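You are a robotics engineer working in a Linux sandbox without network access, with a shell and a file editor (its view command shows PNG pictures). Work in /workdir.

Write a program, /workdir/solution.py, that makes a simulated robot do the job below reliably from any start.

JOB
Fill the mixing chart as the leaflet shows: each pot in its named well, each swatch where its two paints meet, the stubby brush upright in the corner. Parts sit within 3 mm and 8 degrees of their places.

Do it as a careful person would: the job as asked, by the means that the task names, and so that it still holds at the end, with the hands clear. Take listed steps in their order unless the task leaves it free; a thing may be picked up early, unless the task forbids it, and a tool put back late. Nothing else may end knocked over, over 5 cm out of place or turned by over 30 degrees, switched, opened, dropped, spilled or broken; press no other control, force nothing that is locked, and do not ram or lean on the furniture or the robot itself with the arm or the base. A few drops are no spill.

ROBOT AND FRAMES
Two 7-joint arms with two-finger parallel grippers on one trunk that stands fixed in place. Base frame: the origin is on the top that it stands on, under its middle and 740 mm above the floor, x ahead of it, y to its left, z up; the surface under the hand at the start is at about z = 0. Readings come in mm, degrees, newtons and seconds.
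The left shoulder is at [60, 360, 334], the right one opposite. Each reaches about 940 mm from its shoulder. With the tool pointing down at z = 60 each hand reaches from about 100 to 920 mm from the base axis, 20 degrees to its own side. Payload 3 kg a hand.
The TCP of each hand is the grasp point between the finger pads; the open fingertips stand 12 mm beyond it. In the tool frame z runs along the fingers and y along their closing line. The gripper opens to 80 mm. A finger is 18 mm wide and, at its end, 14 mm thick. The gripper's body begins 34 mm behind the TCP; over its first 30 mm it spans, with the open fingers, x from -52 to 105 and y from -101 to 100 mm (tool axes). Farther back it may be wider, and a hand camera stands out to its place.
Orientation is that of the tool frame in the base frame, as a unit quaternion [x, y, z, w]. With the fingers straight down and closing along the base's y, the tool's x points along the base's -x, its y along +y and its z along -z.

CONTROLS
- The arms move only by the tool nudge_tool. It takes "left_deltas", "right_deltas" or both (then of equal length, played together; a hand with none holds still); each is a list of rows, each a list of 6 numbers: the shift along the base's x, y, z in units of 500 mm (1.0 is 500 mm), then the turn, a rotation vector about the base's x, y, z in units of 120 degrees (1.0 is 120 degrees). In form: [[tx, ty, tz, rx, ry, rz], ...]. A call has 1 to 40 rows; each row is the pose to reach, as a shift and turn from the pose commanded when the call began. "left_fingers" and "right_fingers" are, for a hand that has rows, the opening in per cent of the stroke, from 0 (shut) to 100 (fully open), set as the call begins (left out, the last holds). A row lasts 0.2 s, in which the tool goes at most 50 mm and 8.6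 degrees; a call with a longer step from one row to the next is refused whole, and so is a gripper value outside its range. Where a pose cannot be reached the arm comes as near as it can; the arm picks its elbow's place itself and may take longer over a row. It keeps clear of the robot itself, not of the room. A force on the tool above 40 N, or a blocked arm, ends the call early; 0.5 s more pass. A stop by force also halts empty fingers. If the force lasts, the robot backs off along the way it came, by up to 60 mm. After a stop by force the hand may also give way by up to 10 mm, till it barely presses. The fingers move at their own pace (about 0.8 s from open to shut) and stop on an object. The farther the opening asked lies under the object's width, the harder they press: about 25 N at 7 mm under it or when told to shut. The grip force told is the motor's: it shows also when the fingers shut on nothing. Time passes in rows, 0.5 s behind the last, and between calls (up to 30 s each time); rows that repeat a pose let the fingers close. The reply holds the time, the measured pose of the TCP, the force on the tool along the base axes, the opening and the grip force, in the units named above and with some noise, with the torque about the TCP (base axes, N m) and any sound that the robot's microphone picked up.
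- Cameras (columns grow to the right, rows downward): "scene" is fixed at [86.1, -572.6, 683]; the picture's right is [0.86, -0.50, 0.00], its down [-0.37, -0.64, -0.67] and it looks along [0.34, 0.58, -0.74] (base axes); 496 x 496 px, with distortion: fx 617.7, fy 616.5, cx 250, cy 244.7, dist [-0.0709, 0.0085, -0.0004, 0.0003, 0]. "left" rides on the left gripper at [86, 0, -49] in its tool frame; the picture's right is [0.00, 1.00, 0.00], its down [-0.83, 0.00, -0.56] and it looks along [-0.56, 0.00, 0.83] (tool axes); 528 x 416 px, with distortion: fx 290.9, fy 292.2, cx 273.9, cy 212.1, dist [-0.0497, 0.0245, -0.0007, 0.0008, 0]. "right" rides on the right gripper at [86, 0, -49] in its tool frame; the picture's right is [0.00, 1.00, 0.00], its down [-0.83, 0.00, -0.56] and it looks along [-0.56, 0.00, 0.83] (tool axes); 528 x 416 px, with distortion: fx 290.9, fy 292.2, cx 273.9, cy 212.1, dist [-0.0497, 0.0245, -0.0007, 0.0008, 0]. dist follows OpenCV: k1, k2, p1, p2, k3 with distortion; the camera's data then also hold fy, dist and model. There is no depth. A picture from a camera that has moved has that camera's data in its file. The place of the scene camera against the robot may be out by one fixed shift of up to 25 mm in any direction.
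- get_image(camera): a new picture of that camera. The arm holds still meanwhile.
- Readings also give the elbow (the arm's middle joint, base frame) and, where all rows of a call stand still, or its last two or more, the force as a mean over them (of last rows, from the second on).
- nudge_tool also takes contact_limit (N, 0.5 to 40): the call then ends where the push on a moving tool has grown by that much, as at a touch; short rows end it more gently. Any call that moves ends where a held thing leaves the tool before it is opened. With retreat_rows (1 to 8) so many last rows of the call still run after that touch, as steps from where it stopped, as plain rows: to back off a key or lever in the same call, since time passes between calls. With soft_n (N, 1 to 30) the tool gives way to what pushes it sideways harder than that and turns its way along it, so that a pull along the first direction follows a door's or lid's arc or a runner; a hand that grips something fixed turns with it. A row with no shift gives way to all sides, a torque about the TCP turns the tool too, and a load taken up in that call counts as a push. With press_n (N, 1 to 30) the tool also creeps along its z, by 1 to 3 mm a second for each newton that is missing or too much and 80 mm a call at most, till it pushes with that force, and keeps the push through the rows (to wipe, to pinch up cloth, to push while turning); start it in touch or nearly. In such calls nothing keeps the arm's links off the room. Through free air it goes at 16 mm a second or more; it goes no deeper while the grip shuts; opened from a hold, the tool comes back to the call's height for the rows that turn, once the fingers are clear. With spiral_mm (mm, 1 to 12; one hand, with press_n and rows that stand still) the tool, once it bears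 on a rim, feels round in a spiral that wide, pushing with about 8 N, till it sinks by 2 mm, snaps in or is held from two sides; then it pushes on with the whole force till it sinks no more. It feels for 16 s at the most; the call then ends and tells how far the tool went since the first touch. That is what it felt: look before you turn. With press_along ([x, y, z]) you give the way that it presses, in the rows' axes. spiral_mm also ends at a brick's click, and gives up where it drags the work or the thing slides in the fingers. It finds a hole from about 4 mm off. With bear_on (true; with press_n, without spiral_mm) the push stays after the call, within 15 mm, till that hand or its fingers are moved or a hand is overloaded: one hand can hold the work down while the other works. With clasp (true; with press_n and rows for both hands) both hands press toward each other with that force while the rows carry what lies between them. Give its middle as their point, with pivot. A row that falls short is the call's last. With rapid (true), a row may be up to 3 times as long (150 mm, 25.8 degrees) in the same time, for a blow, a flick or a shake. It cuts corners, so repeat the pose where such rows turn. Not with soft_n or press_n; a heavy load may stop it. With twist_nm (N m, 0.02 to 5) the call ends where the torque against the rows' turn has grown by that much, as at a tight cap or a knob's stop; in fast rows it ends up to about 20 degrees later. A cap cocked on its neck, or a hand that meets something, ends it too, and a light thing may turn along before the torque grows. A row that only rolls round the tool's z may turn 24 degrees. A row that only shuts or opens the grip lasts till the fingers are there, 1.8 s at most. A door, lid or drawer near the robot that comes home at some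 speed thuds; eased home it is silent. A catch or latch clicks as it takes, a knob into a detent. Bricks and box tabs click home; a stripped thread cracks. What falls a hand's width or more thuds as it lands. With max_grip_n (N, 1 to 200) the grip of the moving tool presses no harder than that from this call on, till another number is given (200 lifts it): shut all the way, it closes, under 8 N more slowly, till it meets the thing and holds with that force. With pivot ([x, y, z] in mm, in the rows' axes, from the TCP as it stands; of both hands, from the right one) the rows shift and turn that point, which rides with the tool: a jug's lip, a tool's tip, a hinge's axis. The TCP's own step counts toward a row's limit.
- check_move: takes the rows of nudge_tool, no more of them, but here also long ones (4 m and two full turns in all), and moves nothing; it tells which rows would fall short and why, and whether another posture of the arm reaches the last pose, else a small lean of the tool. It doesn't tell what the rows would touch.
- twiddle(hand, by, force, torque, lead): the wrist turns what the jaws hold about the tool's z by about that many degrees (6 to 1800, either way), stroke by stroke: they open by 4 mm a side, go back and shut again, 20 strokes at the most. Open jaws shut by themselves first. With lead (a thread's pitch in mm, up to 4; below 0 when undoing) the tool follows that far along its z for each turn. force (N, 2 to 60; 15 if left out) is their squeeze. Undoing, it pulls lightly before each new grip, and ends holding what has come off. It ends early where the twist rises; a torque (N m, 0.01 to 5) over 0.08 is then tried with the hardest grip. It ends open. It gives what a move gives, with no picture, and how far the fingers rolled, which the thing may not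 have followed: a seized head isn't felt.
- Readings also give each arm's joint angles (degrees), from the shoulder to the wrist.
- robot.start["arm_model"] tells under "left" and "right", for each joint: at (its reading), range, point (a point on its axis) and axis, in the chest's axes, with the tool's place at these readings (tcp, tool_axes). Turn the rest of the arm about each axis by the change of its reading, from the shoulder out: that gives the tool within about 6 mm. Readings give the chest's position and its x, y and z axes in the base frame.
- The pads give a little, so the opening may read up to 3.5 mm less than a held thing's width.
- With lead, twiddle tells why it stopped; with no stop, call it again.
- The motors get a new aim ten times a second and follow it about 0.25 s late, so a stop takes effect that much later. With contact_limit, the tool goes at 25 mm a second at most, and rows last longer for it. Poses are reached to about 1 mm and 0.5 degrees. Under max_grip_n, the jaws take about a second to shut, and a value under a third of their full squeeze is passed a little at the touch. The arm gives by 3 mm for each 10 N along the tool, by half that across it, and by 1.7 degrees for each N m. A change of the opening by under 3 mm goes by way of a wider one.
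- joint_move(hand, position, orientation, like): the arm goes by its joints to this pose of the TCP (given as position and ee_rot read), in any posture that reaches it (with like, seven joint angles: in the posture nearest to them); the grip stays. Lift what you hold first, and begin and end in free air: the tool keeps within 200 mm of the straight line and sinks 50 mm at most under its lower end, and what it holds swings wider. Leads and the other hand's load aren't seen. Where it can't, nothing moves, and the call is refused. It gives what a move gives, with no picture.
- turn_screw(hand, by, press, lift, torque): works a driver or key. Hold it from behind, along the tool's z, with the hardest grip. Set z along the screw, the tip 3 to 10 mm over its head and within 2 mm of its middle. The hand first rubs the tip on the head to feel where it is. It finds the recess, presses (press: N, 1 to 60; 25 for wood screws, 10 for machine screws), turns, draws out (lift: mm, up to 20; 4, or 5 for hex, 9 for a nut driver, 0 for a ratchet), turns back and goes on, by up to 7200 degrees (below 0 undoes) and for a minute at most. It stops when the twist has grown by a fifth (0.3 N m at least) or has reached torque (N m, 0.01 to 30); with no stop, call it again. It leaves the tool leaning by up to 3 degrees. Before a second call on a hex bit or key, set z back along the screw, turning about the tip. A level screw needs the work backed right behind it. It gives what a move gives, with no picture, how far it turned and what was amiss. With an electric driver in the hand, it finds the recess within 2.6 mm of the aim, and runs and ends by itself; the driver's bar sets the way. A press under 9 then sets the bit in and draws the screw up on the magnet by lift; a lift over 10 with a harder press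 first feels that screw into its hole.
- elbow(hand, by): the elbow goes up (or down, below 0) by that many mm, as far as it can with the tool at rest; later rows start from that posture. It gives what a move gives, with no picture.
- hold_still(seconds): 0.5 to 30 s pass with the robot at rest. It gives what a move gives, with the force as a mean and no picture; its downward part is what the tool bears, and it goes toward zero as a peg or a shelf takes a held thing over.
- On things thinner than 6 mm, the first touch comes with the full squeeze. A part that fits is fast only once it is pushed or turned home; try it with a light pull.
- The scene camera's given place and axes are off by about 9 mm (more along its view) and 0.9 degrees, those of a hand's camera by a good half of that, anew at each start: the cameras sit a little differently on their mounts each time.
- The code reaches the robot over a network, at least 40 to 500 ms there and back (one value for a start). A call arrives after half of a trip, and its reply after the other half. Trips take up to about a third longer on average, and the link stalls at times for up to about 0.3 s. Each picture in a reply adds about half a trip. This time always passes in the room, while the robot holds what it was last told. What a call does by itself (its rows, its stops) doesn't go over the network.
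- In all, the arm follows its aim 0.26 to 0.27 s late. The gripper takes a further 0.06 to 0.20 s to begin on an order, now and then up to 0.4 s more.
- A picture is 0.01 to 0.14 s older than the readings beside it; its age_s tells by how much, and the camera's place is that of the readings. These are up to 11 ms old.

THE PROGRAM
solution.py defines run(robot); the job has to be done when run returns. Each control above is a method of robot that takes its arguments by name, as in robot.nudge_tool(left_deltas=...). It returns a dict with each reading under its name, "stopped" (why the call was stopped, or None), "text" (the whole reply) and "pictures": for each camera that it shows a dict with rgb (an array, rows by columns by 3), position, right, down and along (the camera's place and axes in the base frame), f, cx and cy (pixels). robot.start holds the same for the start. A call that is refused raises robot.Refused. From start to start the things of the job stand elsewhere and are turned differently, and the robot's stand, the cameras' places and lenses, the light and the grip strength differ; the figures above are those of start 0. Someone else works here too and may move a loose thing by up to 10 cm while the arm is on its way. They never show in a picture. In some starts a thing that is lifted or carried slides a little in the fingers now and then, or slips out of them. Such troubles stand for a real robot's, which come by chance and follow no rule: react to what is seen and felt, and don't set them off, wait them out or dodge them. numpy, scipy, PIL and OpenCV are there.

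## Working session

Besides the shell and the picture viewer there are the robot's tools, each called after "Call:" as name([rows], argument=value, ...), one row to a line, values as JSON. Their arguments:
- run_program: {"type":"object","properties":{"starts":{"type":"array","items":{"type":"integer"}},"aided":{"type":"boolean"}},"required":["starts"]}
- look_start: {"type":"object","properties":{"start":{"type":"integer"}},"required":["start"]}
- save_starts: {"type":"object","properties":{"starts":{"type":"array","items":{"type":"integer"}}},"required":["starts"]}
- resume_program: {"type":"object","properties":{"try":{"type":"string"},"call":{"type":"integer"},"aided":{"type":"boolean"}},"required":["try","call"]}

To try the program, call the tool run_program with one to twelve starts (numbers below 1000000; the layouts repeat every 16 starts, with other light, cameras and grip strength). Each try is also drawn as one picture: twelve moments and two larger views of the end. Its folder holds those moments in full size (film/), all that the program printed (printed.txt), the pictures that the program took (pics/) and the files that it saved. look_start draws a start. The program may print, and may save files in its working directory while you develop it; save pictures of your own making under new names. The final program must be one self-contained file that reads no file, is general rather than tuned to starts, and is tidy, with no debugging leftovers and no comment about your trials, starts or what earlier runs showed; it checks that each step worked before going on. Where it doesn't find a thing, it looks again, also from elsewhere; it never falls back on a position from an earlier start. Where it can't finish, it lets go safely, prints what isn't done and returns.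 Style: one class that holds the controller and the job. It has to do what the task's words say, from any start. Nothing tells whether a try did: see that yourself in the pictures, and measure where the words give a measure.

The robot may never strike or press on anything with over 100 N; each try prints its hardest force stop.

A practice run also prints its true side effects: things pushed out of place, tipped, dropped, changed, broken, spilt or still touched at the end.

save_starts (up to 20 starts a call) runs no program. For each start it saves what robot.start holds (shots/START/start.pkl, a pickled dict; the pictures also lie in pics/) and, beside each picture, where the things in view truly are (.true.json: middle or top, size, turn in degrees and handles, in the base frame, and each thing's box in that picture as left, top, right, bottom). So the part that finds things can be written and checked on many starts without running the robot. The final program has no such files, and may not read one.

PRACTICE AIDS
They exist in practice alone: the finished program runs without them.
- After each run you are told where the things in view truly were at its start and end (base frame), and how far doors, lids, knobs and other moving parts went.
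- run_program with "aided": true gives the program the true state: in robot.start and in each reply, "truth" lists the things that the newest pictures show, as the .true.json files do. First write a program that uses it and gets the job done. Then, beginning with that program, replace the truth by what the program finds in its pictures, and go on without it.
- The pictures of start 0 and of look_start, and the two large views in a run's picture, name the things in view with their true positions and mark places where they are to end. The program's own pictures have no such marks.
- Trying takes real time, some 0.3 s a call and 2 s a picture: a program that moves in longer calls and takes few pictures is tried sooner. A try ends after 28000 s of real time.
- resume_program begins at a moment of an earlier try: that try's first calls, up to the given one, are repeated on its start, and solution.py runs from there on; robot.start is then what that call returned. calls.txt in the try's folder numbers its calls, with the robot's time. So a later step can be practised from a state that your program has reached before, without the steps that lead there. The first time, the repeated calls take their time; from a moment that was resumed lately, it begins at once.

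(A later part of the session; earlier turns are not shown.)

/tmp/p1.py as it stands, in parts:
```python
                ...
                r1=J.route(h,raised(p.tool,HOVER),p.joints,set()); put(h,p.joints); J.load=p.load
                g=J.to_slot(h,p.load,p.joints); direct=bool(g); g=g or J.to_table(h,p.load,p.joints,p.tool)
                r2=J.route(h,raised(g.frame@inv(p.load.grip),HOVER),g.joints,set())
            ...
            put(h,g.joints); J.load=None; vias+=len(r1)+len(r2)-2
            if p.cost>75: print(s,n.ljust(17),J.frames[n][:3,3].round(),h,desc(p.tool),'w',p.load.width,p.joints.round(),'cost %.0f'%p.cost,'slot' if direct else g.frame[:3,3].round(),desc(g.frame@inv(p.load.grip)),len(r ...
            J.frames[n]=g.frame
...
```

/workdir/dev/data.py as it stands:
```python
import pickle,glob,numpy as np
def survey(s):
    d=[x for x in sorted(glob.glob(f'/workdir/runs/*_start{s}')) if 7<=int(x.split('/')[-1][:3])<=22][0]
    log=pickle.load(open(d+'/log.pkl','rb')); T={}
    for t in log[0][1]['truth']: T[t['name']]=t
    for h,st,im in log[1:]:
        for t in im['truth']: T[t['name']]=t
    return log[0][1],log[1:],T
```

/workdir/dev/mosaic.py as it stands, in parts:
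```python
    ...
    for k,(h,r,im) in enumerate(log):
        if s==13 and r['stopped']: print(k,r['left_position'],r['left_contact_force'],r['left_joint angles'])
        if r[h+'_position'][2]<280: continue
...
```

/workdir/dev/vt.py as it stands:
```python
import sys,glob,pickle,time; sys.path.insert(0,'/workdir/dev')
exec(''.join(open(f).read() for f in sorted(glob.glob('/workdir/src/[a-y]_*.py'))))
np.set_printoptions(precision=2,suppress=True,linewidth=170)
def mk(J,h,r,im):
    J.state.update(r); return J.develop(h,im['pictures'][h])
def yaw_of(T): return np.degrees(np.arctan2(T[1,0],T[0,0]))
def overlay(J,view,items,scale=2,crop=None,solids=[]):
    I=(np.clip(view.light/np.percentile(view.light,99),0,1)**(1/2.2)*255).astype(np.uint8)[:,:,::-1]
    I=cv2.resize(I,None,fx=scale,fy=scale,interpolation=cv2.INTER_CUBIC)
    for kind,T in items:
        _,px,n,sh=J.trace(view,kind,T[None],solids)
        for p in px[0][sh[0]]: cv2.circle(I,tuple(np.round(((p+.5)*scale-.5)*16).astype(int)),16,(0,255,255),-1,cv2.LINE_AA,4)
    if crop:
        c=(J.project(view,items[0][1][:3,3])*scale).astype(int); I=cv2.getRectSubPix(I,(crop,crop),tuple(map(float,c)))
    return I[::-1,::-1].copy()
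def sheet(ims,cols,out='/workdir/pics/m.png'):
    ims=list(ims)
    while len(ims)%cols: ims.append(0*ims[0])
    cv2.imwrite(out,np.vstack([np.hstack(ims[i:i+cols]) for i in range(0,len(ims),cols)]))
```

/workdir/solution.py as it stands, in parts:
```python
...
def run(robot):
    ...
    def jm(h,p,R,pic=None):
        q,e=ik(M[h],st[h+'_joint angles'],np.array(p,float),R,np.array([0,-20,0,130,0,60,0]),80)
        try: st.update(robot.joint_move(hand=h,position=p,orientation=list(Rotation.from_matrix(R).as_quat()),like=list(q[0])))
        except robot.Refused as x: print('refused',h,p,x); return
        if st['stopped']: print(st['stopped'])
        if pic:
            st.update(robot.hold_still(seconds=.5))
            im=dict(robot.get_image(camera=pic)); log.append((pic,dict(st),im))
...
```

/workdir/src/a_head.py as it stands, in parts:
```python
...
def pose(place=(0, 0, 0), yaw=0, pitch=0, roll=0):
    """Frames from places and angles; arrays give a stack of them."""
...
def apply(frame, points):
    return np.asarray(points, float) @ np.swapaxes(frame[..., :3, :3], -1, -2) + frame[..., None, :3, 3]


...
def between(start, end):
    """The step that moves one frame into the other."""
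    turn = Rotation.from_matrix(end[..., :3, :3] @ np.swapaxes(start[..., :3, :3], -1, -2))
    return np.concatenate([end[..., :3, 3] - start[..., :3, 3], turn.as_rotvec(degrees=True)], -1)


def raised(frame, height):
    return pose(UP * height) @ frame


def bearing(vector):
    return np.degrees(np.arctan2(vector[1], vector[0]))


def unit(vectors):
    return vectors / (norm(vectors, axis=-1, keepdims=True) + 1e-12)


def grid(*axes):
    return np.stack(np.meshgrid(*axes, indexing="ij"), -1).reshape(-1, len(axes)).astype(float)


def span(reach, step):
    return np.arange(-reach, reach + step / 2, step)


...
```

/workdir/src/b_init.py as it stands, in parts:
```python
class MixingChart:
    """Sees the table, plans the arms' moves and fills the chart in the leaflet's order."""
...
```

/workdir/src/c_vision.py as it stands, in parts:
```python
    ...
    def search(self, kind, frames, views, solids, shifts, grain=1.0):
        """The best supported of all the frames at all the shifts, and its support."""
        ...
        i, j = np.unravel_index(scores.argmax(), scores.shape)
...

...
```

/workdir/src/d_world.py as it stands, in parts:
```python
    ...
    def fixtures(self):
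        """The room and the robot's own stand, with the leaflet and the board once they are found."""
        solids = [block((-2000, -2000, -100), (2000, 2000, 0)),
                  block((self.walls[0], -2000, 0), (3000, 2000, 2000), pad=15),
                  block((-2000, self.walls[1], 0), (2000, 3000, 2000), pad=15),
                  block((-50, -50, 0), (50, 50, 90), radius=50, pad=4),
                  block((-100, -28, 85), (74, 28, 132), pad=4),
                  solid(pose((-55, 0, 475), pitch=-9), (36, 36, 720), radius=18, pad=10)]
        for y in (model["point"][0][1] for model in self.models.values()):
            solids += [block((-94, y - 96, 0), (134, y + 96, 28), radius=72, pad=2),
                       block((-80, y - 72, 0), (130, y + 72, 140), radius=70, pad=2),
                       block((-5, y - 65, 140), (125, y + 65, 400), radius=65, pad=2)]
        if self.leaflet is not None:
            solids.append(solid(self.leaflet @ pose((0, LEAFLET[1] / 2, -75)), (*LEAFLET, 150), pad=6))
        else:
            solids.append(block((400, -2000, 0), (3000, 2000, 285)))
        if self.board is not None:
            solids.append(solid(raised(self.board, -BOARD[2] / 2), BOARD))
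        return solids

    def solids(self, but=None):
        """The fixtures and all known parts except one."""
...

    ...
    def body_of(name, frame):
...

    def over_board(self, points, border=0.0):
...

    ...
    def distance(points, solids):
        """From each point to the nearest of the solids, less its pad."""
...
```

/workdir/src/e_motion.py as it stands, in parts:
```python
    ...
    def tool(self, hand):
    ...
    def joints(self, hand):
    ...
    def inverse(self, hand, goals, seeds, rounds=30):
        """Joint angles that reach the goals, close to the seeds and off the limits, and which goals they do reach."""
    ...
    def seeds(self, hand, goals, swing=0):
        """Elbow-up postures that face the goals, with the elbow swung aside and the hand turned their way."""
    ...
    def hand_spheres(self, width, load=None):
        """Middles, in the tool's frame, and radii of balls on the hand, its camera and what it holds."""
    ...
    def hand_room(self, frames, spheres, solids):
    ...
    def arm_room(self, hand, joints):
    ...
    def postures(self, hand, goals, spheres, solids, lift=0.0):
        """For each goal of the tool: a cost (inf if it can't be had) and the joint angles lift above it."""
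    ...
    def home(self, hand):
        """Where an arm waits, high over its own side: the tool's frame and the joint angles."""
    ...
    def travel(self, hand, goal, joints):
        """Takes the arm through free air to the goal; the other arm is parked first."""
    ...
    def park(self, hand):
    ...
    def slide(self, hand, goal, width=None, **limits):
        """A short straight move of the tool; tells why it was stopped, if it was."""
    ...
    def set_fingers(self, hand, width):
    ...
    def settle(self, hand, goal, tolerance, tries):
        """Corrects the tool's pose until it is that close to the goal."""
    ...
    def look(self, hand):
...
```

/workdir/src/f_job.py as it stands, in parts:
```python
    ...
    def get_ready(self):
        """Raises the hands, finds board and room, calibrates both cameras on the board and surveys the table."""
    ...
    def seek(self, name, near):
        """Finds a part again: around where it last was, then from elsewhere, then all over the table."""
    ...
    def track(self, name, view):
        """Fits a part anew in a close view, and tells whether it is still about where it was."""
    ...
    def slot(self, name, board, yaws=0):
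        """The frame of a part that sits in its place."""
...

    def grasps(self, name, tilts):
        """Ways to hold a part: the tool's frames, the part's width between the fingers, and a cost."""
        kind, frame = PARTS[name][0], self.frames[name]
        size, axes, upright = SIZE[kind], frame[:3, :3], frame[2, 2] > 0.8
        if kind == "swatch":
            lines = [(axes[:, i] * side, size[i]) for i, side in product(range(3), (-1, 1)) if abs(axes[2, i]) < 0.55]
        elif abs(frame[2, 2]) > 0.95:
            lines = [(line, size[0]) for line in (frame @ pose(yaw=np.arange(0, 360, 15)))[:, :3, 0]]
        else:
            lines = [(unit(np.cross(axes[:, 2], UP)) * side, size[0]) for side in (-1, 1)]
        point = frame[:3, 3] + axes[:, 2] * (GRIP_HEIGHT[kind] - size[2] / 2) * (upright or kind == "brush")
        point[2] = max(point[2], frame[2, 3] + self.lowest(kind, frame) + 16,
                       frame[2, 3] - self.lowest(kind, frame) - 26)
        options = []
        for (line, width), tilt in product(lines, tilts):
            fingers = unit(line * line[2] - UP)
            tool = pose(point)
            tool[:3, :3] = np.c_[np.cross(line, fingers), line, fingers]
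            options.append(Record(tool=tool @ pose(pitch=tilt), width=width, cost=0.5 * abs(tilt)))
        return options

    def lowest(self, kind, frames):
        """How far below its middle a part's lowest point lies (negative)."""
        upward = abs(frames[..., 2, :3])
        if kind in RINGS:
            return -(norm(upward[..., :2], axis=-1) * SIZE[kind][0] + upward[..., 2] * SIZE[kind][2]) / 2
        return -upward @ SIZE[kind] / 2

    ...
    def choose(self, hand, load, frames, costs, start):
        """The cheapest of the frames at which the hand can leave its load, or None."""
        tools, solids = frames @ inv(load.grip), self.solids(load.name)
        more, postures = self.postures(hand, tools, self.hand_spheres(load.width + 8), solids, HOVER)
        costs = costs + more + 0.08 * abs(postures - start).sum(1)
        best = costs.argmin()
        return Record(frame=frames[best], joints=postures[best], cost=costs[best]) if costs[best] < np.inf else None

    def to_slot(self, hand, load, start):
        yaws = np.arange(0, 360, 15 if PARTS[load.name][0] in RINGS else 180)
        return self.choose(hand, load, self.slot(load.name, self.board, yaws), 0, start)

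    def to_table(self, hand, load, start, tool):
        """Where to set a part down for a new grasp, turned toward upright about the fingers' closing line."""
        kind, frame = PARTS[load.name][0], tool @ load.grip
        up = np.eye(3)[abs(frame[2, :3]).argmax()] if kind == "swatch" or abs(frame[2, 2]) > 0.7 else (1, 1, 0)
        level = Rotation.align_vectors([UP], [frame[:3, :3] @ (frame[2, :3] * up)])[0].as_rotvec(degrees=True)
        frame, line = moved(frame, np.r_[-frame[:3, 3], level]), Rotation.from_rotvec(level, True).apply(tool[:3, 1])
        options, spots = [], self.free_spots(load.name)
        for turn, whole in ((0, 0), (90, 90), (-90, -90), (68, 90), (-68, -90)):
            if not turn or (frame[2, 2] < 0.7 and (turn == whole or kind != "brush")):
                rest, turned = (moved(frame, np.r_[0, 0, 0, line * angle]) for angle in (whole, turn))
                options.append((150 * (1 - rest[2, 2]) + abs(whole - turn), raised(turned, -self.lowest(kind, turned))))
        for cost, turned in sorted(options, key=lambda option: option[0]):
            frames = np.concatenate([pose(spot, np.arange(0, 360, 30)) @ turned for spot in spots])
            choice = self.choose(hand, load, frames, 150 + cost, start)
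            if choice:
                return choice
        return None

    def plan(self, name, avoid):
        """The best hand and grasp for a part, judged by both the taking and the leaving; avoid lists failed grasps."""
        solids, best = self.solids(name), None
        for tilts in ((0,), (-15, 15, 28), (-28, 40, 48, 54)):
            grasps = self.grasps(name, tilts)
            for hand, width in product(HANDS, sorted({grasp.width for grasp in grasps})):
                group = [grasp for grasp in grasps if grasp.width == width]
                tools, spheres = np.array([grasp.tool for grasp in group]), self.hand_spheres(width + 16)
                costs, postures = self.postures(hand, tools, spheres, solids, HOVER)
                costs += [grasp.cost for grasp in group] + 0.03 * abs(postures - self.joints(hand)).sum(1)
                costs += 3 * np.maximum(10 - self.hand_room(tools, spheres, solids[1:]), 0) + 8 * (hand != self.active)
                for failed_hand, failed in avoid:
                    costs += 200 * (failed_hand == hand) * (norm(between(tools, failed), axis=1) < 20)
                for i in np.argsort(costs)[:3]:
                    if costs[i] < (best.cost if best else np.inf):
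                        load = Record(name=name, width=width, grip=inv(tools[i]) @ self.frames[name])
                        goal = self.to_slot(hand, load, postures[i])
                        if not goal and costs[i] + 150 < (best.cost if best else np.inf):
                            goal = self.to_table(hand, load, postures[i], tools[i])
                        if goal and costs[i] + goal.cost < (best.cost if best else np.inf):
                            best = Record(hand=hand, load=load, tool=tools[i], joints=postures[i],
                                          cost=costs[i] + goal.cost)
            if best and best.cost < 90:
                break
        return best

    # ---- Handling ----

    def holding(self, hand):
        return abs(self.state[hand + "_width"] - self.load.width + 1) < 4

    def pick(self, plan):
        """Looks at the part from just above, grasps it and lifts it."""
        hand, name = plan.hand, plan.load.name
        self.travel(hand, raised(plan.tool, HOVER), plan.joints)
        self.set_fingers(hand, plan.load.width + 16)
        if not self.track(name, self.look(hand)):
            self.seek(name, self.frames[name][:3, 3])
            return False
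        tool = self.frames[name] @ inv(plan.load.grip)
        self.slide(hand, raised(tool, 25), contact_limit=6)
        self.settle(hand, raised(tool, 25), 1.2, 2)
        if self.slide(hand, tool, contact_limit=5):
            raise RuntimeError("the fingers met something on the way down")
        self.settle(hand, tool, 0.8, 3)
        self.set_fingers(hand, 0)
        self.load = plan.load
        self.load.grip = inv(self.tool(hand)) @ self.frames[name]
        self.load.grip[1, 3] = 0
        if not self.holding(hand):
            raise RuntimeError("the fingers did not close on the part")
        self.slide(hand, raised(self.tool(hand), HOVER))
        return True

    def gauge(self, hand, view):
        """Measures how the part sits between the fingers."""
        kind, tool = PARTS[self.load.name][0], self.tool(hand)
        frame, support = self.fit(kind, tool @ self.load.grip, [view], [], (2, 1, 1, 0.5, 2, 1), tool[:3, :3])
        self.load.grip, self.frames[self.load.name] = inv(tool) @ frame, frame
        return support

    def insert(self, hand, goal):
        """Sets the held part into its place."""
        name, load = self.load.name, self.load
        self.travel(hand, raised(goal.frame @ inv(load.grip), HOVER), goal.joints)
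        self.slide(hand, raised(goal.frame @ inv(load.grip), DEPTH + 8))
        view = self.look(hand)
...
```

View /workdir/pics/m.png

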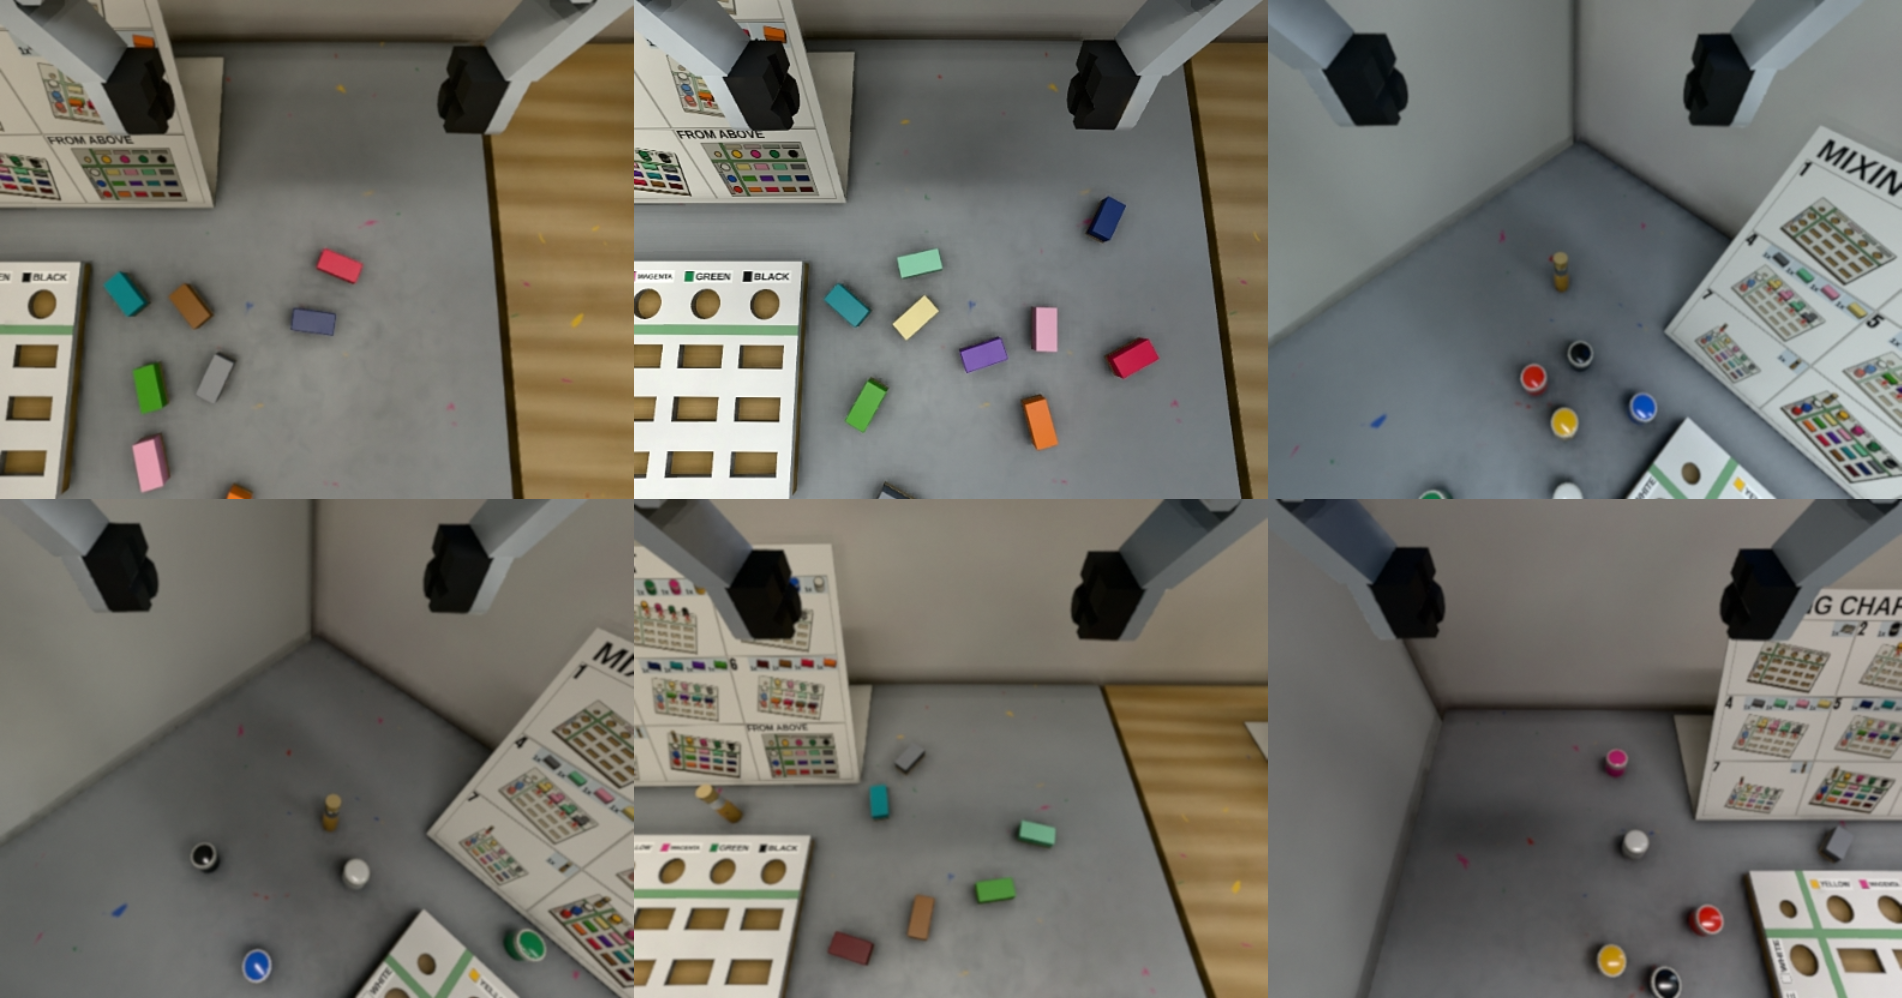

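```bash
cat > /tmp/p2.py <<'EOF'
exec(open('/workdir/dev/vt.py').read())
from data import survey
s=7
st,log,T=survey(s); J=MixingChart(Record(start=st))
J.board,J.fix,(J.leaflet,J.walls,J.table_edge),J.frames=pickle.load(open(f'/workdir/dev/world{s}.pkl','rb'))
for n in PARTS:
    if n!='brush': J.frames[n]=J.slot(n,J.board)
J.state['right_joint angles']=J.home('right')[1]
g=J.grasps('brush',(48,))[0]; grip=inv(g.tool)@J.frames['brush']
tools=J.slot('brush',J.board,np.arange(0,360,15))@inv(grip)
sp=J.hand_spheres(28)
for T in tools:
    d=np.array([J.distance(apply(T,sp[0]),[b])-sp[1] for b in J.solids('brush')]); i,j=np.unravel_index(d.argmin(),d.shape)
    q,ok=J.inverse('left',T[None],J.seeds('left',T[None]))
    print(T[:3,3],T[:3,2],'room %.1f'%d.min(),i,sp[0][j],q.round(),ok,J.arm_room('left',q))
EOF
python3 /tmp/p2.py
```

```text
[421.44 300.52  67.09] [ 0.   -0.67 -0.74] room 9.3 14 [  7. -26.  10.] [[ -10.   13.    7.  152.   70.   44. -158.]] [ True] [52.06]
[419.89 300.31  67.09] [ 0.17 -0.65 -0.74] room 8.8 14 [  7. -26.  10.] [[  -7.   11.    5.  156.   88.   40. -159.]] [ True] [53.39]
[418.44 299.71  67.09] [ 0.34 -0.58 -0.74] room 11.4 14 [  7. -26.  10.] [[  -2.    9.    3.  158.  107.   36. -162.]] [ True] [54.25]
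[417.2  298.76  67.09] [ 0.47 -0.47 -0.74] room 16.4 14 [  7.  -26.5  -6. ] [[   4.    8.    1.  159.  128.   33. -165.]] [ True] [54.72]
[416.25 297.51  67.09] [ 0.58 -0.33 -0.74] room 19.6 14 [  7.  -26.5  -6. ] [[  13.    8.   -5.  160.  150.   31. -170.]] [ True] [54.91]
[415.65 296.07  67.09] [ 0.65 -0.17 -0.74] room -2.2 16 [ 95.   0. -70.] [[ -1.  29.   6. 170.  -5. -29.  -8.]] [False] [18.59]
[415.45 294.51  67.09] [ 0.67  0.   -0.74] room -15.4 16 [ 95.   0. -70.] [[ 33.  30. -11. 170.  12. -29.  16.]] [False] [20.16]
[415.65 292.96  67.09] [ 0.65  0.17 -0.74] room -2.2 16 [ 95.   0. -70.] [[ -34.   11.   45.  161. -140.   37.  115.]] [False] [53.26]
[416.25 291.51  67.09] [ 0.58  0.34 -0.74] room -3.0 20 [ 95.   0. -70.] [[  -4.    9.   21.  160. -120.   37.  115.]] [False] [54.38]
[417.21 290.27  67.09] [ 0.47  0.47 -0.74] room -2.6 20 [ 95.   0. -70.] [[  17.   10.    3.  157. -100.   38.  115.]] [False] [54.02]
[418.45 289.32  67.09] [ 0.33  0.58 -0.74] room -3.0 24 [ 95.   0. -70.] [[ 42.  12. -19. 155. -79.  39. 115.]] [False] [52.6]
[419.9  288.72  67.09] [ 0.17  0.65 -0.74] room -5.9 18 [ 95.   0. -70.] [[ 94.  30. -63. 155. -32.  26. 115.]] [False] [35.33]
[421.45 288.52  67.09] [-0.    0.67 -0.74] room -18.0 18 [ 95.   0. -70.] [[101.  45. -64. 150.  11.  36. 115.]] [ True] [29.87]
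[423.01 288.73  67.09] [-0.17  0.65 -0.74] room -5.9 18 [ 95.   0. -70.] [[100.  52. -65. 143.  23.  49. 115.]] [ True] [31.18]
[424.45 289.33  67.09] [-0.34  0.58 -0.74] room 14.9 13 [ 95.   0. -70.] [[  21.   20.    0.  137.  -29.   61. -196.]] [ True] [44.76]
[425.69 290.28  67.09] [-0.47  0.47 -0.74] room 19.9 14 [-7. 26. 10.] [[  19.   22.   -1.  134.  -19.   64. -192.]] [ True] [42.77]
[426.65 291.52  67.09] [-0.58  0.33 -0.74] room 7.8 12 [ 95.   0. -70.] [[  17.   23.   -2.  131.  -10.   67. -188.]] [ True] [41.45]
[427.24 292.97  67.09] [-0.65  0.17 -0.74] room -2.9 12 [ 95.   0. -70.] [[  12.   24.   -0.  130.   -2.   68. -182.]] [ True] [40.86]
[427.45 294.53  67.09] [-0.67 -0.   -0.74] room -6.5 12 [ 95.   0. -70.] [[   7.   24.    1.  130.    5.   68. -176.]] [ True] [41.]
[427.24 296.08  67.09] [-0.65 -0.17 -0.74] room -2.8 12 [ 95.   0. -70.] [[   2.   23.    3.  132.   13.   66. -170.]] [ True] [41.87]
[426.64 297.52  67.09] [-0.58 -0.34 -0.74] room 7.9 12 [ 95.   0. -70.] [[  -3.   22.    4.  135.   21.   63. -165.]] [ True] [43.43]
[425.68 298.77  67.09] [-0.47 -0.47 -0.74] room 19.9 14 [ -7. -26.  10.] [[  -7.   20.    6.  139.   31.   58. -161.]] [ True] [45.62]
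[424.44 299.72  67.09] [-0.33 -0.58 -0.74] room 16.3 14 [ -7. -26.  10.] [[ -10.   17.    7.  144.   41.   53. -159.]] [ True] [48.02]
[422.99 300.32  67.09] [-0.17 -0.65 -0.74] room 12.8 14 [  7. -26.  10.] [[ -11.   15.    7.  148.   54.   48. -157.]] [ True] [50.24]
```

```bash
cat >> /tmp/p2.py <<'EOF'
print('---')
for t in (40,48):
    g=J.grasps('brush',(t,))[0]; sp=J.hand_spheres(36)
    for h in (0,25,50):
        T=raised(g.tool,h); d=np.array([J.distance(apply(T,sp[0]),[b])-sp[1] for b in J.solids('brush')]); i,j=np.unravel_index(d.argmin(),d.shape); print(t,h,d.min(),i,sp[0][j])
    print(J.postures('left',g.tool[None],sp,J.solids('brush'),50))
print(J.plan('brush',[]))
EOF
python3 /tmp/p2.py | sed -n '/---/,$p'
```

```text
---
40 0 -3.1508220304991568 15 [-18. -96. -39.]
40 25 4.245915858839181 15 [-18. -96. -39.]
40 50 28.869592066176452 15 [-18. -96. -39.]
(array([inf]), array([[0., 0., 0., 0., 0., 0., 0.]]))
48 0 -3.053643233662143 15 [-18. -96. -39.]
48 25 -0.732481113159622 15 [-18. -96. -39.]
48 50 23.324388233437702 15 [-18. -96. -39.]
(array([inf]), array([[0., 0., 0., 0., 0., 0., 0.]]))
None
```

```bash
cd /workdir/src; python3 - <<'EOF'
s=open('f_job.py').read()
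s=s.replace('''    def grasps(self, name, tilts):
        """Ways to hold a part: the tool's frames, the part's width between the fingers, and a cost."""''','''    def grasps(self, name, tilts, skews, shifts):
        """Ways to take a part. The fingers may lean, sit off its middle, or come skew so that closing turns it."""''')
s=s.replace('''            lines = [(line, size[0]) for line in (frame @ pose(yaw=np.arange(0, 360, 15)))[:, :3, 0]]
''','''            lines = [(line, size[0]) for line in (frame @ pose(yaw=np.arange(0, 360, 15)))[:, :3, 0]]
            skews = shifts = (0,)
''')
i=s.index('        options = []\n        for (line, width), tilt'); j=s.index('    def lowest(')
s=s[:i]+'''        options = []
        for (line, width), tilt, skew, shift in product(lines, tilts, skews, shifts):
            fingers = unit(line * line[2] - UP)
            square = pose(point)
            square[:3, :3] = np.c_[np.cross(line, fingers), line, fingers]
            length = abs(square[:3, 0] @ axes) @ size
            if abs(shift) <= length / 2 - 11 and abs(skew) <= length * 0.75:
                square = square @ pose((shift, 0, 0))
                load = Record(name=name, width=width, grip=inv(square @ pose(pitch=tilt)) @ frame)
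                options.append(Record(tool=square @ pose(yaw=skew, pitch=tilt), load=load, opening=width + 16 + 10 * bool(skew),
                                      cost=0.5 * abs(tilt) + 2 * abs(skew) + 2 * abs(shift)))
        return options

'''+s[j:]
i=s.index('    def plan('); j=s.index('    # ---- Handling')
s=s[:i]+'''    def plan(self, name, failed):
        """The best hand and grasp for a part, judged by both the taking and the leaving, or None."""
        solids, best, limit = self.solids(), None, np.inf
        for tilts, skews, shifts, enough in (((0,), (0,), (0,), 90), ((-15, 15, 28), (0,), (0,), 90),
                                             ((-28, 40, 48, 54), (0,), (0,), 300),
                                             ((0, -20, 20, 40, 48), (0, -8, 8, -16, 16, -28, 28), (0, -9, 9), 0)):
            grasps = self.grasps(name, tilts, skews, shifts)
            for hand, opening in product(HANDS, sorted({grasp.opening for grasp in grasps})):
                group = [grasp for grasp in grasps if grasp.opening == opening]
                tools, spheres = np.array([grasp.tool for grasp in group]), self.hand_spheres(opening)
                costs, postures = self.postures(hand, tools, spheres, solids, HOVER)
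                costs += [grasp.cost for grasp in group] + 0.03 * abs(postures - self.joints(hand)).sum(1)
                costs += 5 * np.maximum(6 - self.hand_room(tools, spheres, self.solids(name)[1:]), 0)
                costs += 8 * (hand != self.active)
                for other in failed:
                    costs += 200 * (other.hand == hand) * (norm(between(tools, other.tool), axis=1) < 14)
                for i in np.argsort(costs)[:3]:
                    goal = costs[i] < limit and self.destination(hand, group[i].load, postures[i], limit - costs[i])
                    if goal and costs[i] + goal.cost < limit:
                        best, limit = Record(hand=hand, joints=postures[i], **vars(group[i])), costs[i] + goal.cost
            if limit < enough:
                break
        if best: best.cost = limit
        return best

'''+s[j:]
i=s.index('    def to_slot('); j=s.index('        up = np.eye(3)')
s=s[:i]+'''    def destination(self, hand, load, start, limit=np.inf):
        """The part's place on the chart if it can go there as it is held, else a place on the table, else None."""
        yaws = np.arange(0, 360, 15 if PARTS[load.name][0] in RINGS else 180)
        goal = self.choose(hand, load, self.slot(load.name, self.board, yaws), 0, start)
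        return goal or (self.layover(hand, load, start) if limit > 150 else None)

    def layover(self, hand, load, start):
        """Where to set a part down for a new grasp, turned toward upright about the fingers' closing line."""
        kind, frame = PARTS[load.name][0], self.frames[load.name]
        tool = frame @ inv(load.grip)
'''+s[j:]
s=s.replace("return Record(frame=frames[best], joints=postures[best], cost=costs[best]) if costs[best] < np.inf else None","""goal = Record(frame=frames[best], joints=postures[best], cost=costs[best])
        return goal if goal.cost < np.inf else None""")
i=s.index('    # ---- Handling')
s=s[:i]+'''    # ---- Handling ----

    def holding(self):
        return -6 < self.state[self.active + "_width"] - self.load.width < 12

    def pick(self, plan):
        """Looks at the part from just above, grasps it and lifts it; False if it is no longer there."""
        hand, name = plan.hand, plan.load.name
        self.travel(hand, raised(plan.tool, HOVER), plan.joints)
        self.set_fingers(hand, plan.opening)
        before = self.frames[name]
        if not self.track(name, self.look(hand)):
            self.seek(name, before[:3, 3])
            return False
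        tool = self.frames[name] @ inv(before) @ plan.tool
        self.slide(hand, raised(tool, 25), contact_limit=6)
        self.settle(hand, raised(tool, 25), 1.2, 2)
        if self.slide(hand, tool, contact_limit=5):
            raise RuntimeError("the fingers met something on the way down")
        self.settle(hand, tool, 0.8, 3)
        self.set_fingers(hand, 0)
        offset = (inv(self.tool(hand)) @ tool)[:3, 3] * (1, 0, 1)
        self.load = Record(name=name, width=plan.load.width, grip=pose(offset) @ plan.load.grip)
        if not self.holding():
            raise RuntimeError("the fingers did not close on the part")
        self.slide(hand, raised(self.tool(hand), HOVER))
        return True

    def gauge(self, hand, view):
        """Measures how the part sits between the fingers."""
        kind, tool = PARTS[self.load.name][0], self.tool(hand)
        x, z, pitch = grid(span(10, 2), np.arange(-4, 13, 2), span(24, 4)).T
        guess = tool @ self.load.grip
        found, _ = self.search(kind, tool @ pose(np.c_[x, 0 * x, z], 0, pitch) @ self.load.grip, [view], [], np.zeros((1, 3)))
        fits = [self.fit(kind, frame, [view], [], (2, 1, 1, 0.5, 2, 1), tool[:3, :3]) for frame in (guess, found)]
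        frame, support = fits[int(fits[1][1] > fits[0][1] + 0.04)]
        self.load.grip, self.frames[self.load.name] = inv(tool) @ frame, frame
        return support

    def insert(self, hand, goal, view):
        """Sets the held part into its place."""
        name, load = self.load.name, self.load
        parts = [self.body_of(*item) for item in self.frames.items()]
        board, support = self.fit("board", self.board, [view], parts, (5, 5, 1, 0.3, 0.3, 2))
        tool = board @ inv(self.board) @ goal.frame @ inv(load.grip)
        self.slide(hand, raised(tool, DEPTH + 8))
        for attempt in range(6):
            self.settle(hand, raised(tool, DEPTH + 2), 0.3, 8)
            self.slide(hand, raised(tool, -1), contact_limit=2.5)
            if self.tool(hand)[2, 3] - tool[2, 3] < 4:
                break
        self.release(hand)
        self.placed.add(name)

    def release(self, hand):
        width, self.load = self.load.width, None
        self.set_fingers(hand, width + 8)
        self.slide(hand, raised(self.tool(hand), HOVER))

    def set_down(self, hand, goal):
        tool = goal.frame @ inv(self.load.grip)
        self.slide(hand, raised(tool, 8))
        self.slide(hand, raised(tool, -1), contact_limit=2.5)
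        self.release(hand)

    def place(self, name):
        for attempt in range(4):
            if name in self.placed:
                return
            plan = self.plan(name, [])
            if self.pick(plan):
                hand = plan.hand
                goal = self.destination(hand, self.load, self.joints(hand))
                self.travel(hand, raised(goal.frame @ inv(self.load.grip), HOVER), goal.joints)
                view = self.look(hand)
                self.gauge(hand, view)
                if self.over_board(goal.frame[:3, 3]):
                    self.insert(hand, goal, view)
                else:
                    self.set_down(hand, goal)

    def run(self):
        self.get_ready()
        for name in PARTS:
            self.place(name)
        self.park(self.active)


'''
open('f_job.py','w').write(s)
s=open('d_world.py').read()
s=s.replace("(3000, 2000, 2000), pad=15)","(3000, 2000, 2000), pad=3)").replace("(2000, 3000, 2000), pad=15)","(2000, 3000, 2000), pad=8)")
open('d_world.py','w').write(s)
s=open('/tmp/p1.py').read()
s=s.replace("g=J.to_slot(h,p.load,p.joints); direct=bool(g); g=g or J.to_table(h,p.load,p.joints,p.tool)","g=J.destination(h,p.load,p.joints); direct=J.over_board(g.frame[:3,3])").replace("p.cost>75","p.cost>88").replace("'w',p.load.width","'w',p.opening")
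open('/tmp/p1.py','w').write(s)
EOF
export OMP_NUM_THREADS=1 OPENBLAS_NUM_THREADS=1; (python3 /tmp/p1.py 0 3 7 1 2 4 5 6 > /tmp/o1 2>&1 & python3 /tmp/p1.py 8 12 13 14 15 > /tmp/o2 2>&1; wait); cat /tmp/o1 /tmp/o2
```

```text
0 leaf green swatch [652. -75.  10.] left yaw -134 tilt  48 w 70.0 [ 59.  59. -19.  75. -38.  58. -62.] cost 291 [ 630. -141.   10.] yaw -150 tilt  48 2 1 2.5s
0 crimson swatch    [ 228. -289.   10.] left yaw -140 tilt -15 w 38.0 [ 65.  40.  10. 103.  15.  32. -80.] cost 101 slot yaw   90 tilt -15 1 1 7.1s
0 total 69 s vias 6
3 green pot         [201. 430.  17.] right yaw  -30 tilt  28 w 46.0 [68. 65. 12. 58. 21. 53. 91.] cost 89 slot yaw   30 tilt  28 2 2 3.1s
3 grey swatch       [453.  93.  10.] left yaw  -24 tilt   0 w 48.0 [ 34.  17.  -0. 143.   0.  20.   9.] cost 101 slot yaw  -90 tilt   0 1 2 2.5s
3 maroon swatch     [ 176. -279.   10.] left yaw -113 tilt   0 w 60.0 [ 80.  38.   0. 104.  -0.  38. -33.] cost 190 [ 330. -231.   10.] yaw -113 tilt  -0 1 1 3.8s
3 total 58 s vias 12
7 orange swatch     [ 311. -275.   10.] right yaw   -7 tilt  15 w 38.0 [-46.  -5.  67. 170.  25.  28.   4.] cost 108 slot yaw   90 tilt  15 1 1 7.9s
7 crimson swatch    [ 231. -282.   10.] left yaw  -59 tilt  15 w 38.0 [73. 48.  1. 84.  3. 63. 13.] cost 94 slot yaw  -90 tilt  15 1 1 7.0s
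7 brush             [190. 392.  10.] left yaw   22 tilt  48 w 46.0 [-18.   5.   1. 167.   4.  55.   1.] cost 123 slot yaw -150 tilt -42 2 1 6.8s
7 total 66 s vias 6
1 grey swatch       [82. 78. 10.] left yaw -110 tilt -28 w 60.0 [  99.    0.  -10.  167.  143.   17. -163.] cost 270 [330. 490.  10.] yaw -140 tilt -28 2 2 4.4s
1 orange swatch     [ 275. -240.   10.] right yaw   60 tilt -15 w 38.0 [  53.   -0.  -11.  169.  125.    6. -142.] cost 97 slot yaw   90 tilt -15 1 1 10.8s
1 maroon swatch     [ 193. -262.   10.] left yaw -127 tilt   0 w 60.0 [ 78.  36.   0. 107.  -0.  36. -49.] cost 186 [ 300. -200.   10.] yaw -127 tilt  -0 1 1 3.0s
1 total 61 s vias 12
2 crimson swatch    [ 323. -431.   10.] right yaw  -33 tilt  28 w 60.0 [-20.   4.   2. 160.  10.  43.   6.] cost 191 [ 420. -422.   10.] yaw  -33 tilt  28 2 1 8.4s
2 total 49 s vias 11
4 orange swatch     [ 224. -226.   10.] right yaw   44 tilt  48 w 60.0 [ 42.  10.  -1. 156.  -2.  61.  -1.] cost 198 [ 450. -314.   10.] yaw   14 tilt  48 1 1 15.1s
4 maroon swatch     [103.  39.  10.] right yaw   56 tilt  54 w 60.0 [ 73.  33.   4. 118.  14.  82.  11.] cost 204 [ 300. -134.   10.] yaw   26 tilt  54 1 1 2.3s
4 total 74 s vias 5
5 total 53 s vias 4
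6 leaf green swatch no clear way for the arm
6 leaf green swatch [ 628. -216.   10.] right yaw  127 tilt  -0 w 48.0 [  14.   30.   -0.  119.    0.   31. -113.] cost 100 slot yaw   90 tilt   0 0 0 4.4s
6 navy swatch       [101. -33.  10.] left yaw  149 tilt -28 w 60.0 [  69.   16.    8.  142.   26.   45. -155.] cost 248 [ 510. -304.   10.] yaw -121 tilt -28 1 1 2.6s
6 brown swatch      [499. -89.  10.] right yaw  -26 tilt   0 w 60.0 [ 32.  22.  -0. 134.   0.  24.  58.] cost 204 [ 510. -274.   10.] yaw  -56 tilt  -0 1 2 1.9s
6 maroon swatch     [  96. -203.   10.] left yaw  -82 tilt   0 w 60.0 [ 86.  28.  -0. 124.   0.  29.   4.] cost 188 [ 330. -244.   10.] yaw  -52 tilt  -0 1 1 3.6s
6 total 53 s vias 5
8 grey swatch       [ 585. -262.   10.] right yaw   52 tilt   0 w 60.0 [ 11.  24.   0. 130.  -0.  26. -41.] cost 174 [ 570. -443.   10.] yaw   22 tilt  -0 2 1 2.4s
8 navy swatch       [ 257. -509.   10.] right yaw  -76 tilt  40 w 38.0 [-52.   7.   5. 159.  22.  53.   9.] cost 200 [ 420. -473.   10.] yaw  -46 tilt  40 1 1 6.6s
8 crimson swatch    [ 258. -435.   10.] left yaw -110 tilt -15 w 38.0 [ 72.  65.   4.  58.   7.  45. -40.] cost 93 slot yaw   90 tilt -15 1 1 4.6s
8 total 48 s vias 7
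12 magenta pot       [657. 289.  17.] left yaw  135 tilt  48 w 46.0 [-16.  32.  21. 120. 107.  23.  33.] cost 89 slot yaw   15 tilt  48 2 2 3.4s
12 cream swatch      [103. -16.  10.] right yaw   43 tilt  48 w 48.0 [ 67.  23.   5. 134.  21.  68.  13.] cost 287 [390. 370.  10.] yaw  -39 tilt  48 1 2 2.7s
12 total 44 s vias 6
13 brown swatch      [ 132. -512.   10.] right yaw  -73 tilt  54 w 38.0 [-69.  10.   1. 160.   4.  63.   1.] cost 203 [ 300. -523.   10.] yaw  -43 tilt  54 1 1 3.8s
13 total 45 s vias 7
14 teal swatch       [482. -30.  10.] left yaw  -12 tilt   0 w 60.0 [ 43.  29.  -0. 121.   0.  30.  30.] cost 182 [ 300. -167.   10.] yaw  -42 tilt   0 1 1 3.9s
14 total 52 s vias 7
15 pale pink swatch  [503. 111.  10.] left yaw    6 tilt  -0 w 60.0 [ 29.  21.  -0. 135.   0.  23.  35.] cost 184 [450. 443.  10.] yaw   36 tilt  -0 1 1 1.6s
15 total 54 s vias 7
```

```bash
cd /workdir/src; df -h /workdir | tail -1; tail -5 ../runs/010_start9/calls.txt; cat > z_final.py <<'EOF'
def run(robot):
    MixingChart(robot).run()
EOF
cat > z_debug.py <<'EOF'
import pickle, time, traceback, copy
np.set_printoptions(precision=2, suppress=True, linewidth=200)
def _d(T):
    return '%s y%.0f t%.0f' % (T[:3, 3].round(1), np.degrees(np.arctan2(-T[0, 1], T[1, 1])), np.degrees(np.arctan2(T[2, 0], -T[2, 2])))
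class Debug(MixingChart):
    def __init__(self, robot):
        self.f = open('log.txt', 'w'); self.n = 0; self.t0 = time.time(); self.shots = []; self.events = []
        super().__init__(robot)
    def log(self, *a):
        print('%4d %6.1f %5.0f' % (self.n, self.state['t'], time.time() - self.t0), *a, file=self.f, flush=True)
    def call(self, control, **a):
        self.n += 1
        try: r = super().call(control, **a)
        except self.robot.Refused as e:
            self.log('REFUSED', control, a, e); raise
        h = self.active or 'left'
        if control == 'joint_move':
            self.log('  jm', h, _d(self.tool(h)), 'err', norm(self.tool(h)[:3, 3] - a['position']).round(1), 'dq', abs(self.joints(h) - a['like']).max().round(0), self.joints(h).round(), 'w', self.state[h + '_width'], r or '')
        if r and 'touch' not in r and 'contact' not in r: self.log('STOP', control, r, self.state[h + '_contact_force'], self.state['text'][:300].replace('\n', ' | '))
        if any(w in self.state['text'] for w in ('sound', 'thud', 'click', 'heard')): self.log('SOUND', [l for l in self.state['text'].split('\n') if any(w in l for w in ('sound', 'thud', 'click', 'heard'))])
        return r
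    def slide(self, hand, goal, *a, **k):
        q = self.joints(hand); r = super().slide(hand, goal, *a, **k)
        self.log('  sl', goal[:3, 3].round(1), 'err', between(goal, self.tool(hand)), k or '', 'F', self.state[hand + '_contact_force'], 'dq', abs(self.joints(hand) - q).max().round(0), 'w', self.state[hand + '_width'], r or '')
        return r
    def set_fingers(self, hand, width):
        super().set_fingers(hand, width); self.log('  fingers', width, self.state[hand + '_width'], self.state[hand + '_grip_force'], 'F', self.state[hand + '_contact_force'])
    def develop(self, hand, picture):
        if hasattr(self, 'load'):
            self.n += 1
            self.shots.append(copy.deepcopy(dict(n=self.n, hand=hand, pic={k: v for k, v in picture.items() if k != 'rgb'}, state={k: v for k, v in self.state.items() if k not in ('pictures', 'truth')},
                 **{k: getattr(self, k) for k in ('fix', 'board', 'leaflet', 'walls', 'table_edge', 'frames', 'placed', 'load', 'active')})))
            self.log('  look', hand, len(self.shots) - 1)
        return super().develop(hand, picture)
    def calibrate(self, s):
        super().calibrate(s); self.log('CAL', len(s), self.board[:3, 3], bearing(self.board[:3, 0]).round(2), [between(pose(), f) for f in self.fix.values()], self.walls, self.table_edge, self.leaflet[:3, 3])
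    def scan(self, *a, **k):
        old = set(self.frames); super().scan(*a, **k)
        self.log('SCAN', {n: (self.frames[n][:3, 3].round().tolist(), self.frames[n][2, 2].round(1).item()) for n in self.frames if n not in old}, 'missing', [n for n in PARTS if n not in self.frames])
    def plan(self, name, *a, **k):
        p = super().plan(name, *a, **k)
        self.log('PLAN', name, self.frames[name][:3, 3], p and (p.hand, _d(p.tool), p.opening, round(p.cost))); return p
    def track(self, name, view):
        old = self.frames[name]; r = super().track(name, view)
        self.log('TRACK', name, r, between(old, self.frames.get(name, old)), self.sup); return r
    def fit(self, kind, start, *a, **k):
        r = super().fit(kind, start, *a, **k); self.sup = round(r[1], 2)
        if kind == 'board' and self.load: self.log('BOARD', between(start, r[0]), self.sup)
        return r
    def gauge(self, hand, view):
        old = self.load.grip; r = super().gauge(hand, view)
        self.log('GAUGE', self.load.name, between(old, self.load.grip), r); return r
    def seek(self, name, *a):
        self.log('SEEK', name); self.events.append('seek ' + name); return super().seek(name, *a)
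def run(robot):
    J = Debug(robot)
    try: J.run()
    except Exception: J.log(traceback.format_exc()); print('CRASH', traceback.format_exc()[-200:])
    pickle.dump(J.shots, open('shots.pkl', 'wb'))
    print('placed', len(J.placed), 'calls', J.n, 't', J.state['t'], 'real', round(time.time() - J.t0), J.events)
EOF
cat > ../build.sh <<'EOF'
#!/bin/bash
cd /workdir/src; cat [a-y]_*.py z_${1:-debug}.py > ../solution.py; python3 -m py_compile ../solution.py && wc -l ../solution.py
EOF
chmod +x ../build.sh; ../build.sh
```

```text
/dev/vda        252G  1.9G   80G   3% /
133 42.9 s check_move
134 43.0 s check_move
135 43.1 s check_move
136 43.3 s check_move
137 43.4 s check_move
1095 ../solution.py
```

Call:
run_program(starts=[0,5])

```text
start 0: the program ran to its end; ended at 381 s after 250 calls; force stops 0; side effects: none; picture: runs/011_start0/film.png
truly, at the start (base frame, mm): yellow sample pot middle [359.0, 428.0, 17.0], turned -100.0 degrees; green sample pot middle [208.0, 467.0, 17.0], turned -47.0 degrees; black sample pot middle [428.0, 469.0, 17.0], turned -155.0 degrees; white sample pot middle [311.0, 374.0, 17.0], turned -149.0 degrees; blue sample pot middle [435.0, 374.0, 17.0], turned 80.0 degrees; red sample pot middle [368.0, 489.0, 17.0], turned -121.0 degrees; cream swatch middle [185.0, -203.0, 10.0], turned -21.0 degrees; pale pink swatch middle [380.0, -300.0, 10.0], turned 59.0 degrees; mint swatch middle [452.0, -195.0, 10.0], turned -137.0 degrees; grey swatch middle [386.0, -108.0, 10.0], turned -108.0 degrees; leaf green swatch middle [652.0, -74.0, 10.0], turned 120.0 degrees; violet swatch middle [273.0, -138.0, 10.0], turned 173.0 degrees; teal swatch middle [183.0, -58.0, 10.0], turned -142.0 degrees; navy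 swatch middle [485.0, -132.0, 10.0], turned 10.0 degrees; orange swatch middle [521.0, -224.0, 10.0], turned -164.0 degrees; crimson swatch middle [228.0, -289.0, 10.0], turned 40.0 degrees
truly, at the end (base frame, mm): yellow sample pot middle [421.0, 232.0, 31.0], turned -130.0 degrees; magenta sample pot middle [421.0, 170.0, 31.0], turned -131.0 degrees; green sample pot middle [420.0, 108.0, 35.0], turned -109.0 degrees; black sample pot middle [420.0, 45.0, 31.0], turned 146.0 degrees; white sample pot middle [369.0, 296.0, 31.0], turned -152.0 degrees; blue sample pot middle [463.0, 356.0, 15.0], turned 56.0 degrees; red sample pot middle [368.0, 489.0, 17.0], turned -121.0 degrees; pale pink swatch middle [380.0, -300.0, 10.0], turned 59.0 degrees; mint swatch middle [452.0, -195.0, 10.0], turned -137.0 degrees; grey swatch middle [386.0, -108.0, 10.0], turned -108.0 degrees; leaf green swatch middle [652.0, -74.0, 10.0], turned 120.0 degrees; violet swatch middle [273.0, -138.0, 10.0], turned 173.0 degrees; teal swatch middle [183.0, -58.0, 10.0], turned -142.0 degrees; navy swatch middle [485.0, -132.0, 10.0], turned 10.0 degrees; orange swatch middle [521.0, -224.0, 10.0], turned -164.0 degrees; crimson swatch middle [228.0, -289.0, 10.0], turned 40.0 degrees
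CRASH     raise RuntimeError(f"stopped on the way: {self.state['stopped']}")
RuntimeError: stopped on the way: stopped (right hand): the held thing left the tool; the commanded pose is now the measured one

placed 5 calls 250 t 380.8 real 280 ['seek white pot']

start 5: the program ran to its end; ended at 186 s after 119 calls; force stops 0; side effects: none; picture: runs/011_start5/film.png
truly, at the start (base frame, mm): yellow sample pot middle [411.0, 387.0, 17.0], turned -154.0 degrees; magenta sample pot middle [185.0, 271.0, 17.0], turned 53.0 degrees; green sample pot middle [212.0, 410.0, 17.0], turned 144.0 degrees; black sample pot middle [292.0, 367.0, 17.0], turned -46.0 degrees; white sample pot middle [508.0, 276.0, 17.0], turned -77.0 degrees; blue sample pot middle [488.0, 350.0, 17.0], turned -24.0 degrees; red sample pot middle [589.0, 376.0, 17.0], turned 150.0 degrees; cream swatch middle [489.0, -201.0, 10.0], turned 180.0 degrees; pale pink swatch middle [240.0, -221.0, 10.0], turned -171.0 degrees; mint swatch middle [380.0, -86.0, 10.0], turned 6.0 degrees; grey swatch middle [448.0, -306.0, 10.0], turned 61.0 degrees; leaf green swatch middle [282.0, -99.0, 10.0], turned 61.0 degrees; violet swatch middle [239.0, -359.0, 10.0], turned -69.0 degrees; teal swatch middle [435.0, -418.0, 10.0], turned -166.0 degrees; navy swatch middle [298.0, -309.0, 10.0], turned -51.0 degrees; orange swatch middle [148.0, -42.0, 10.0], turned -145.0 degrees
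truly, at the end (base frame, mm): yellow sample pot middle [422.0, 181.0, 31.0], turned 175.0 degrees; magenta sample pot middle [185.0, 271.0, 17.0], turned 53.0 degrees; green sample pot middle [212.0, 410.0, 17.0], turned 144.0 degrees; black sample pot middle [292.0, 367.0, 17.0], turned -46.0 degrees; white sample pot middle [508.0, 276.0, 17.0], turned -77.0 degrees; blue sample pot middle [488.0, 350.0, 17.0], turned -24.0 degrees; red sample pot middle [589.0, 376.0, 17.0], turned 150.0 degrees; cream swatch middle [489.0, -201.0, 10.0], turned 180.0 degrees; pale pink swatch middle [240.0, -221.0, 10.0], turned -171.0 degrees; mint swatch middle [380.0, -86.0, 10.0], turned 6.0 degrees; grey swatch middle [448.0, -306.0, 10.0], turned 61.0 degrees; leaf green swatch middle [282.0, -99.0, 10.0], turned 61.0 degrees; violet swatch middle [239.0, -359.0, 10.0], turned -69.0 degrees; teal swatch middle [435.0, -418.0, 10.0], turned -166.0 degrees; navy swatch middle [298.0, -309.0, 10.0], turned -51.0 degrees; orange swatch middle [148.0, -42.0, 10.0], turned -145.0 degrees
CRASH .joints)
    ~~~~~~~~~~~^^^^^^^^^^^^^^^^^^^^^^^^^^^^^^^^^^^^^^^^^^^^^
  File "solution.py", line 706, in travel
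    raise RuntimeError("the arm refuses the way")
RuntimeError: the arm refuses the way

placed 1 calls 119 t 184.9 real 137 []
```

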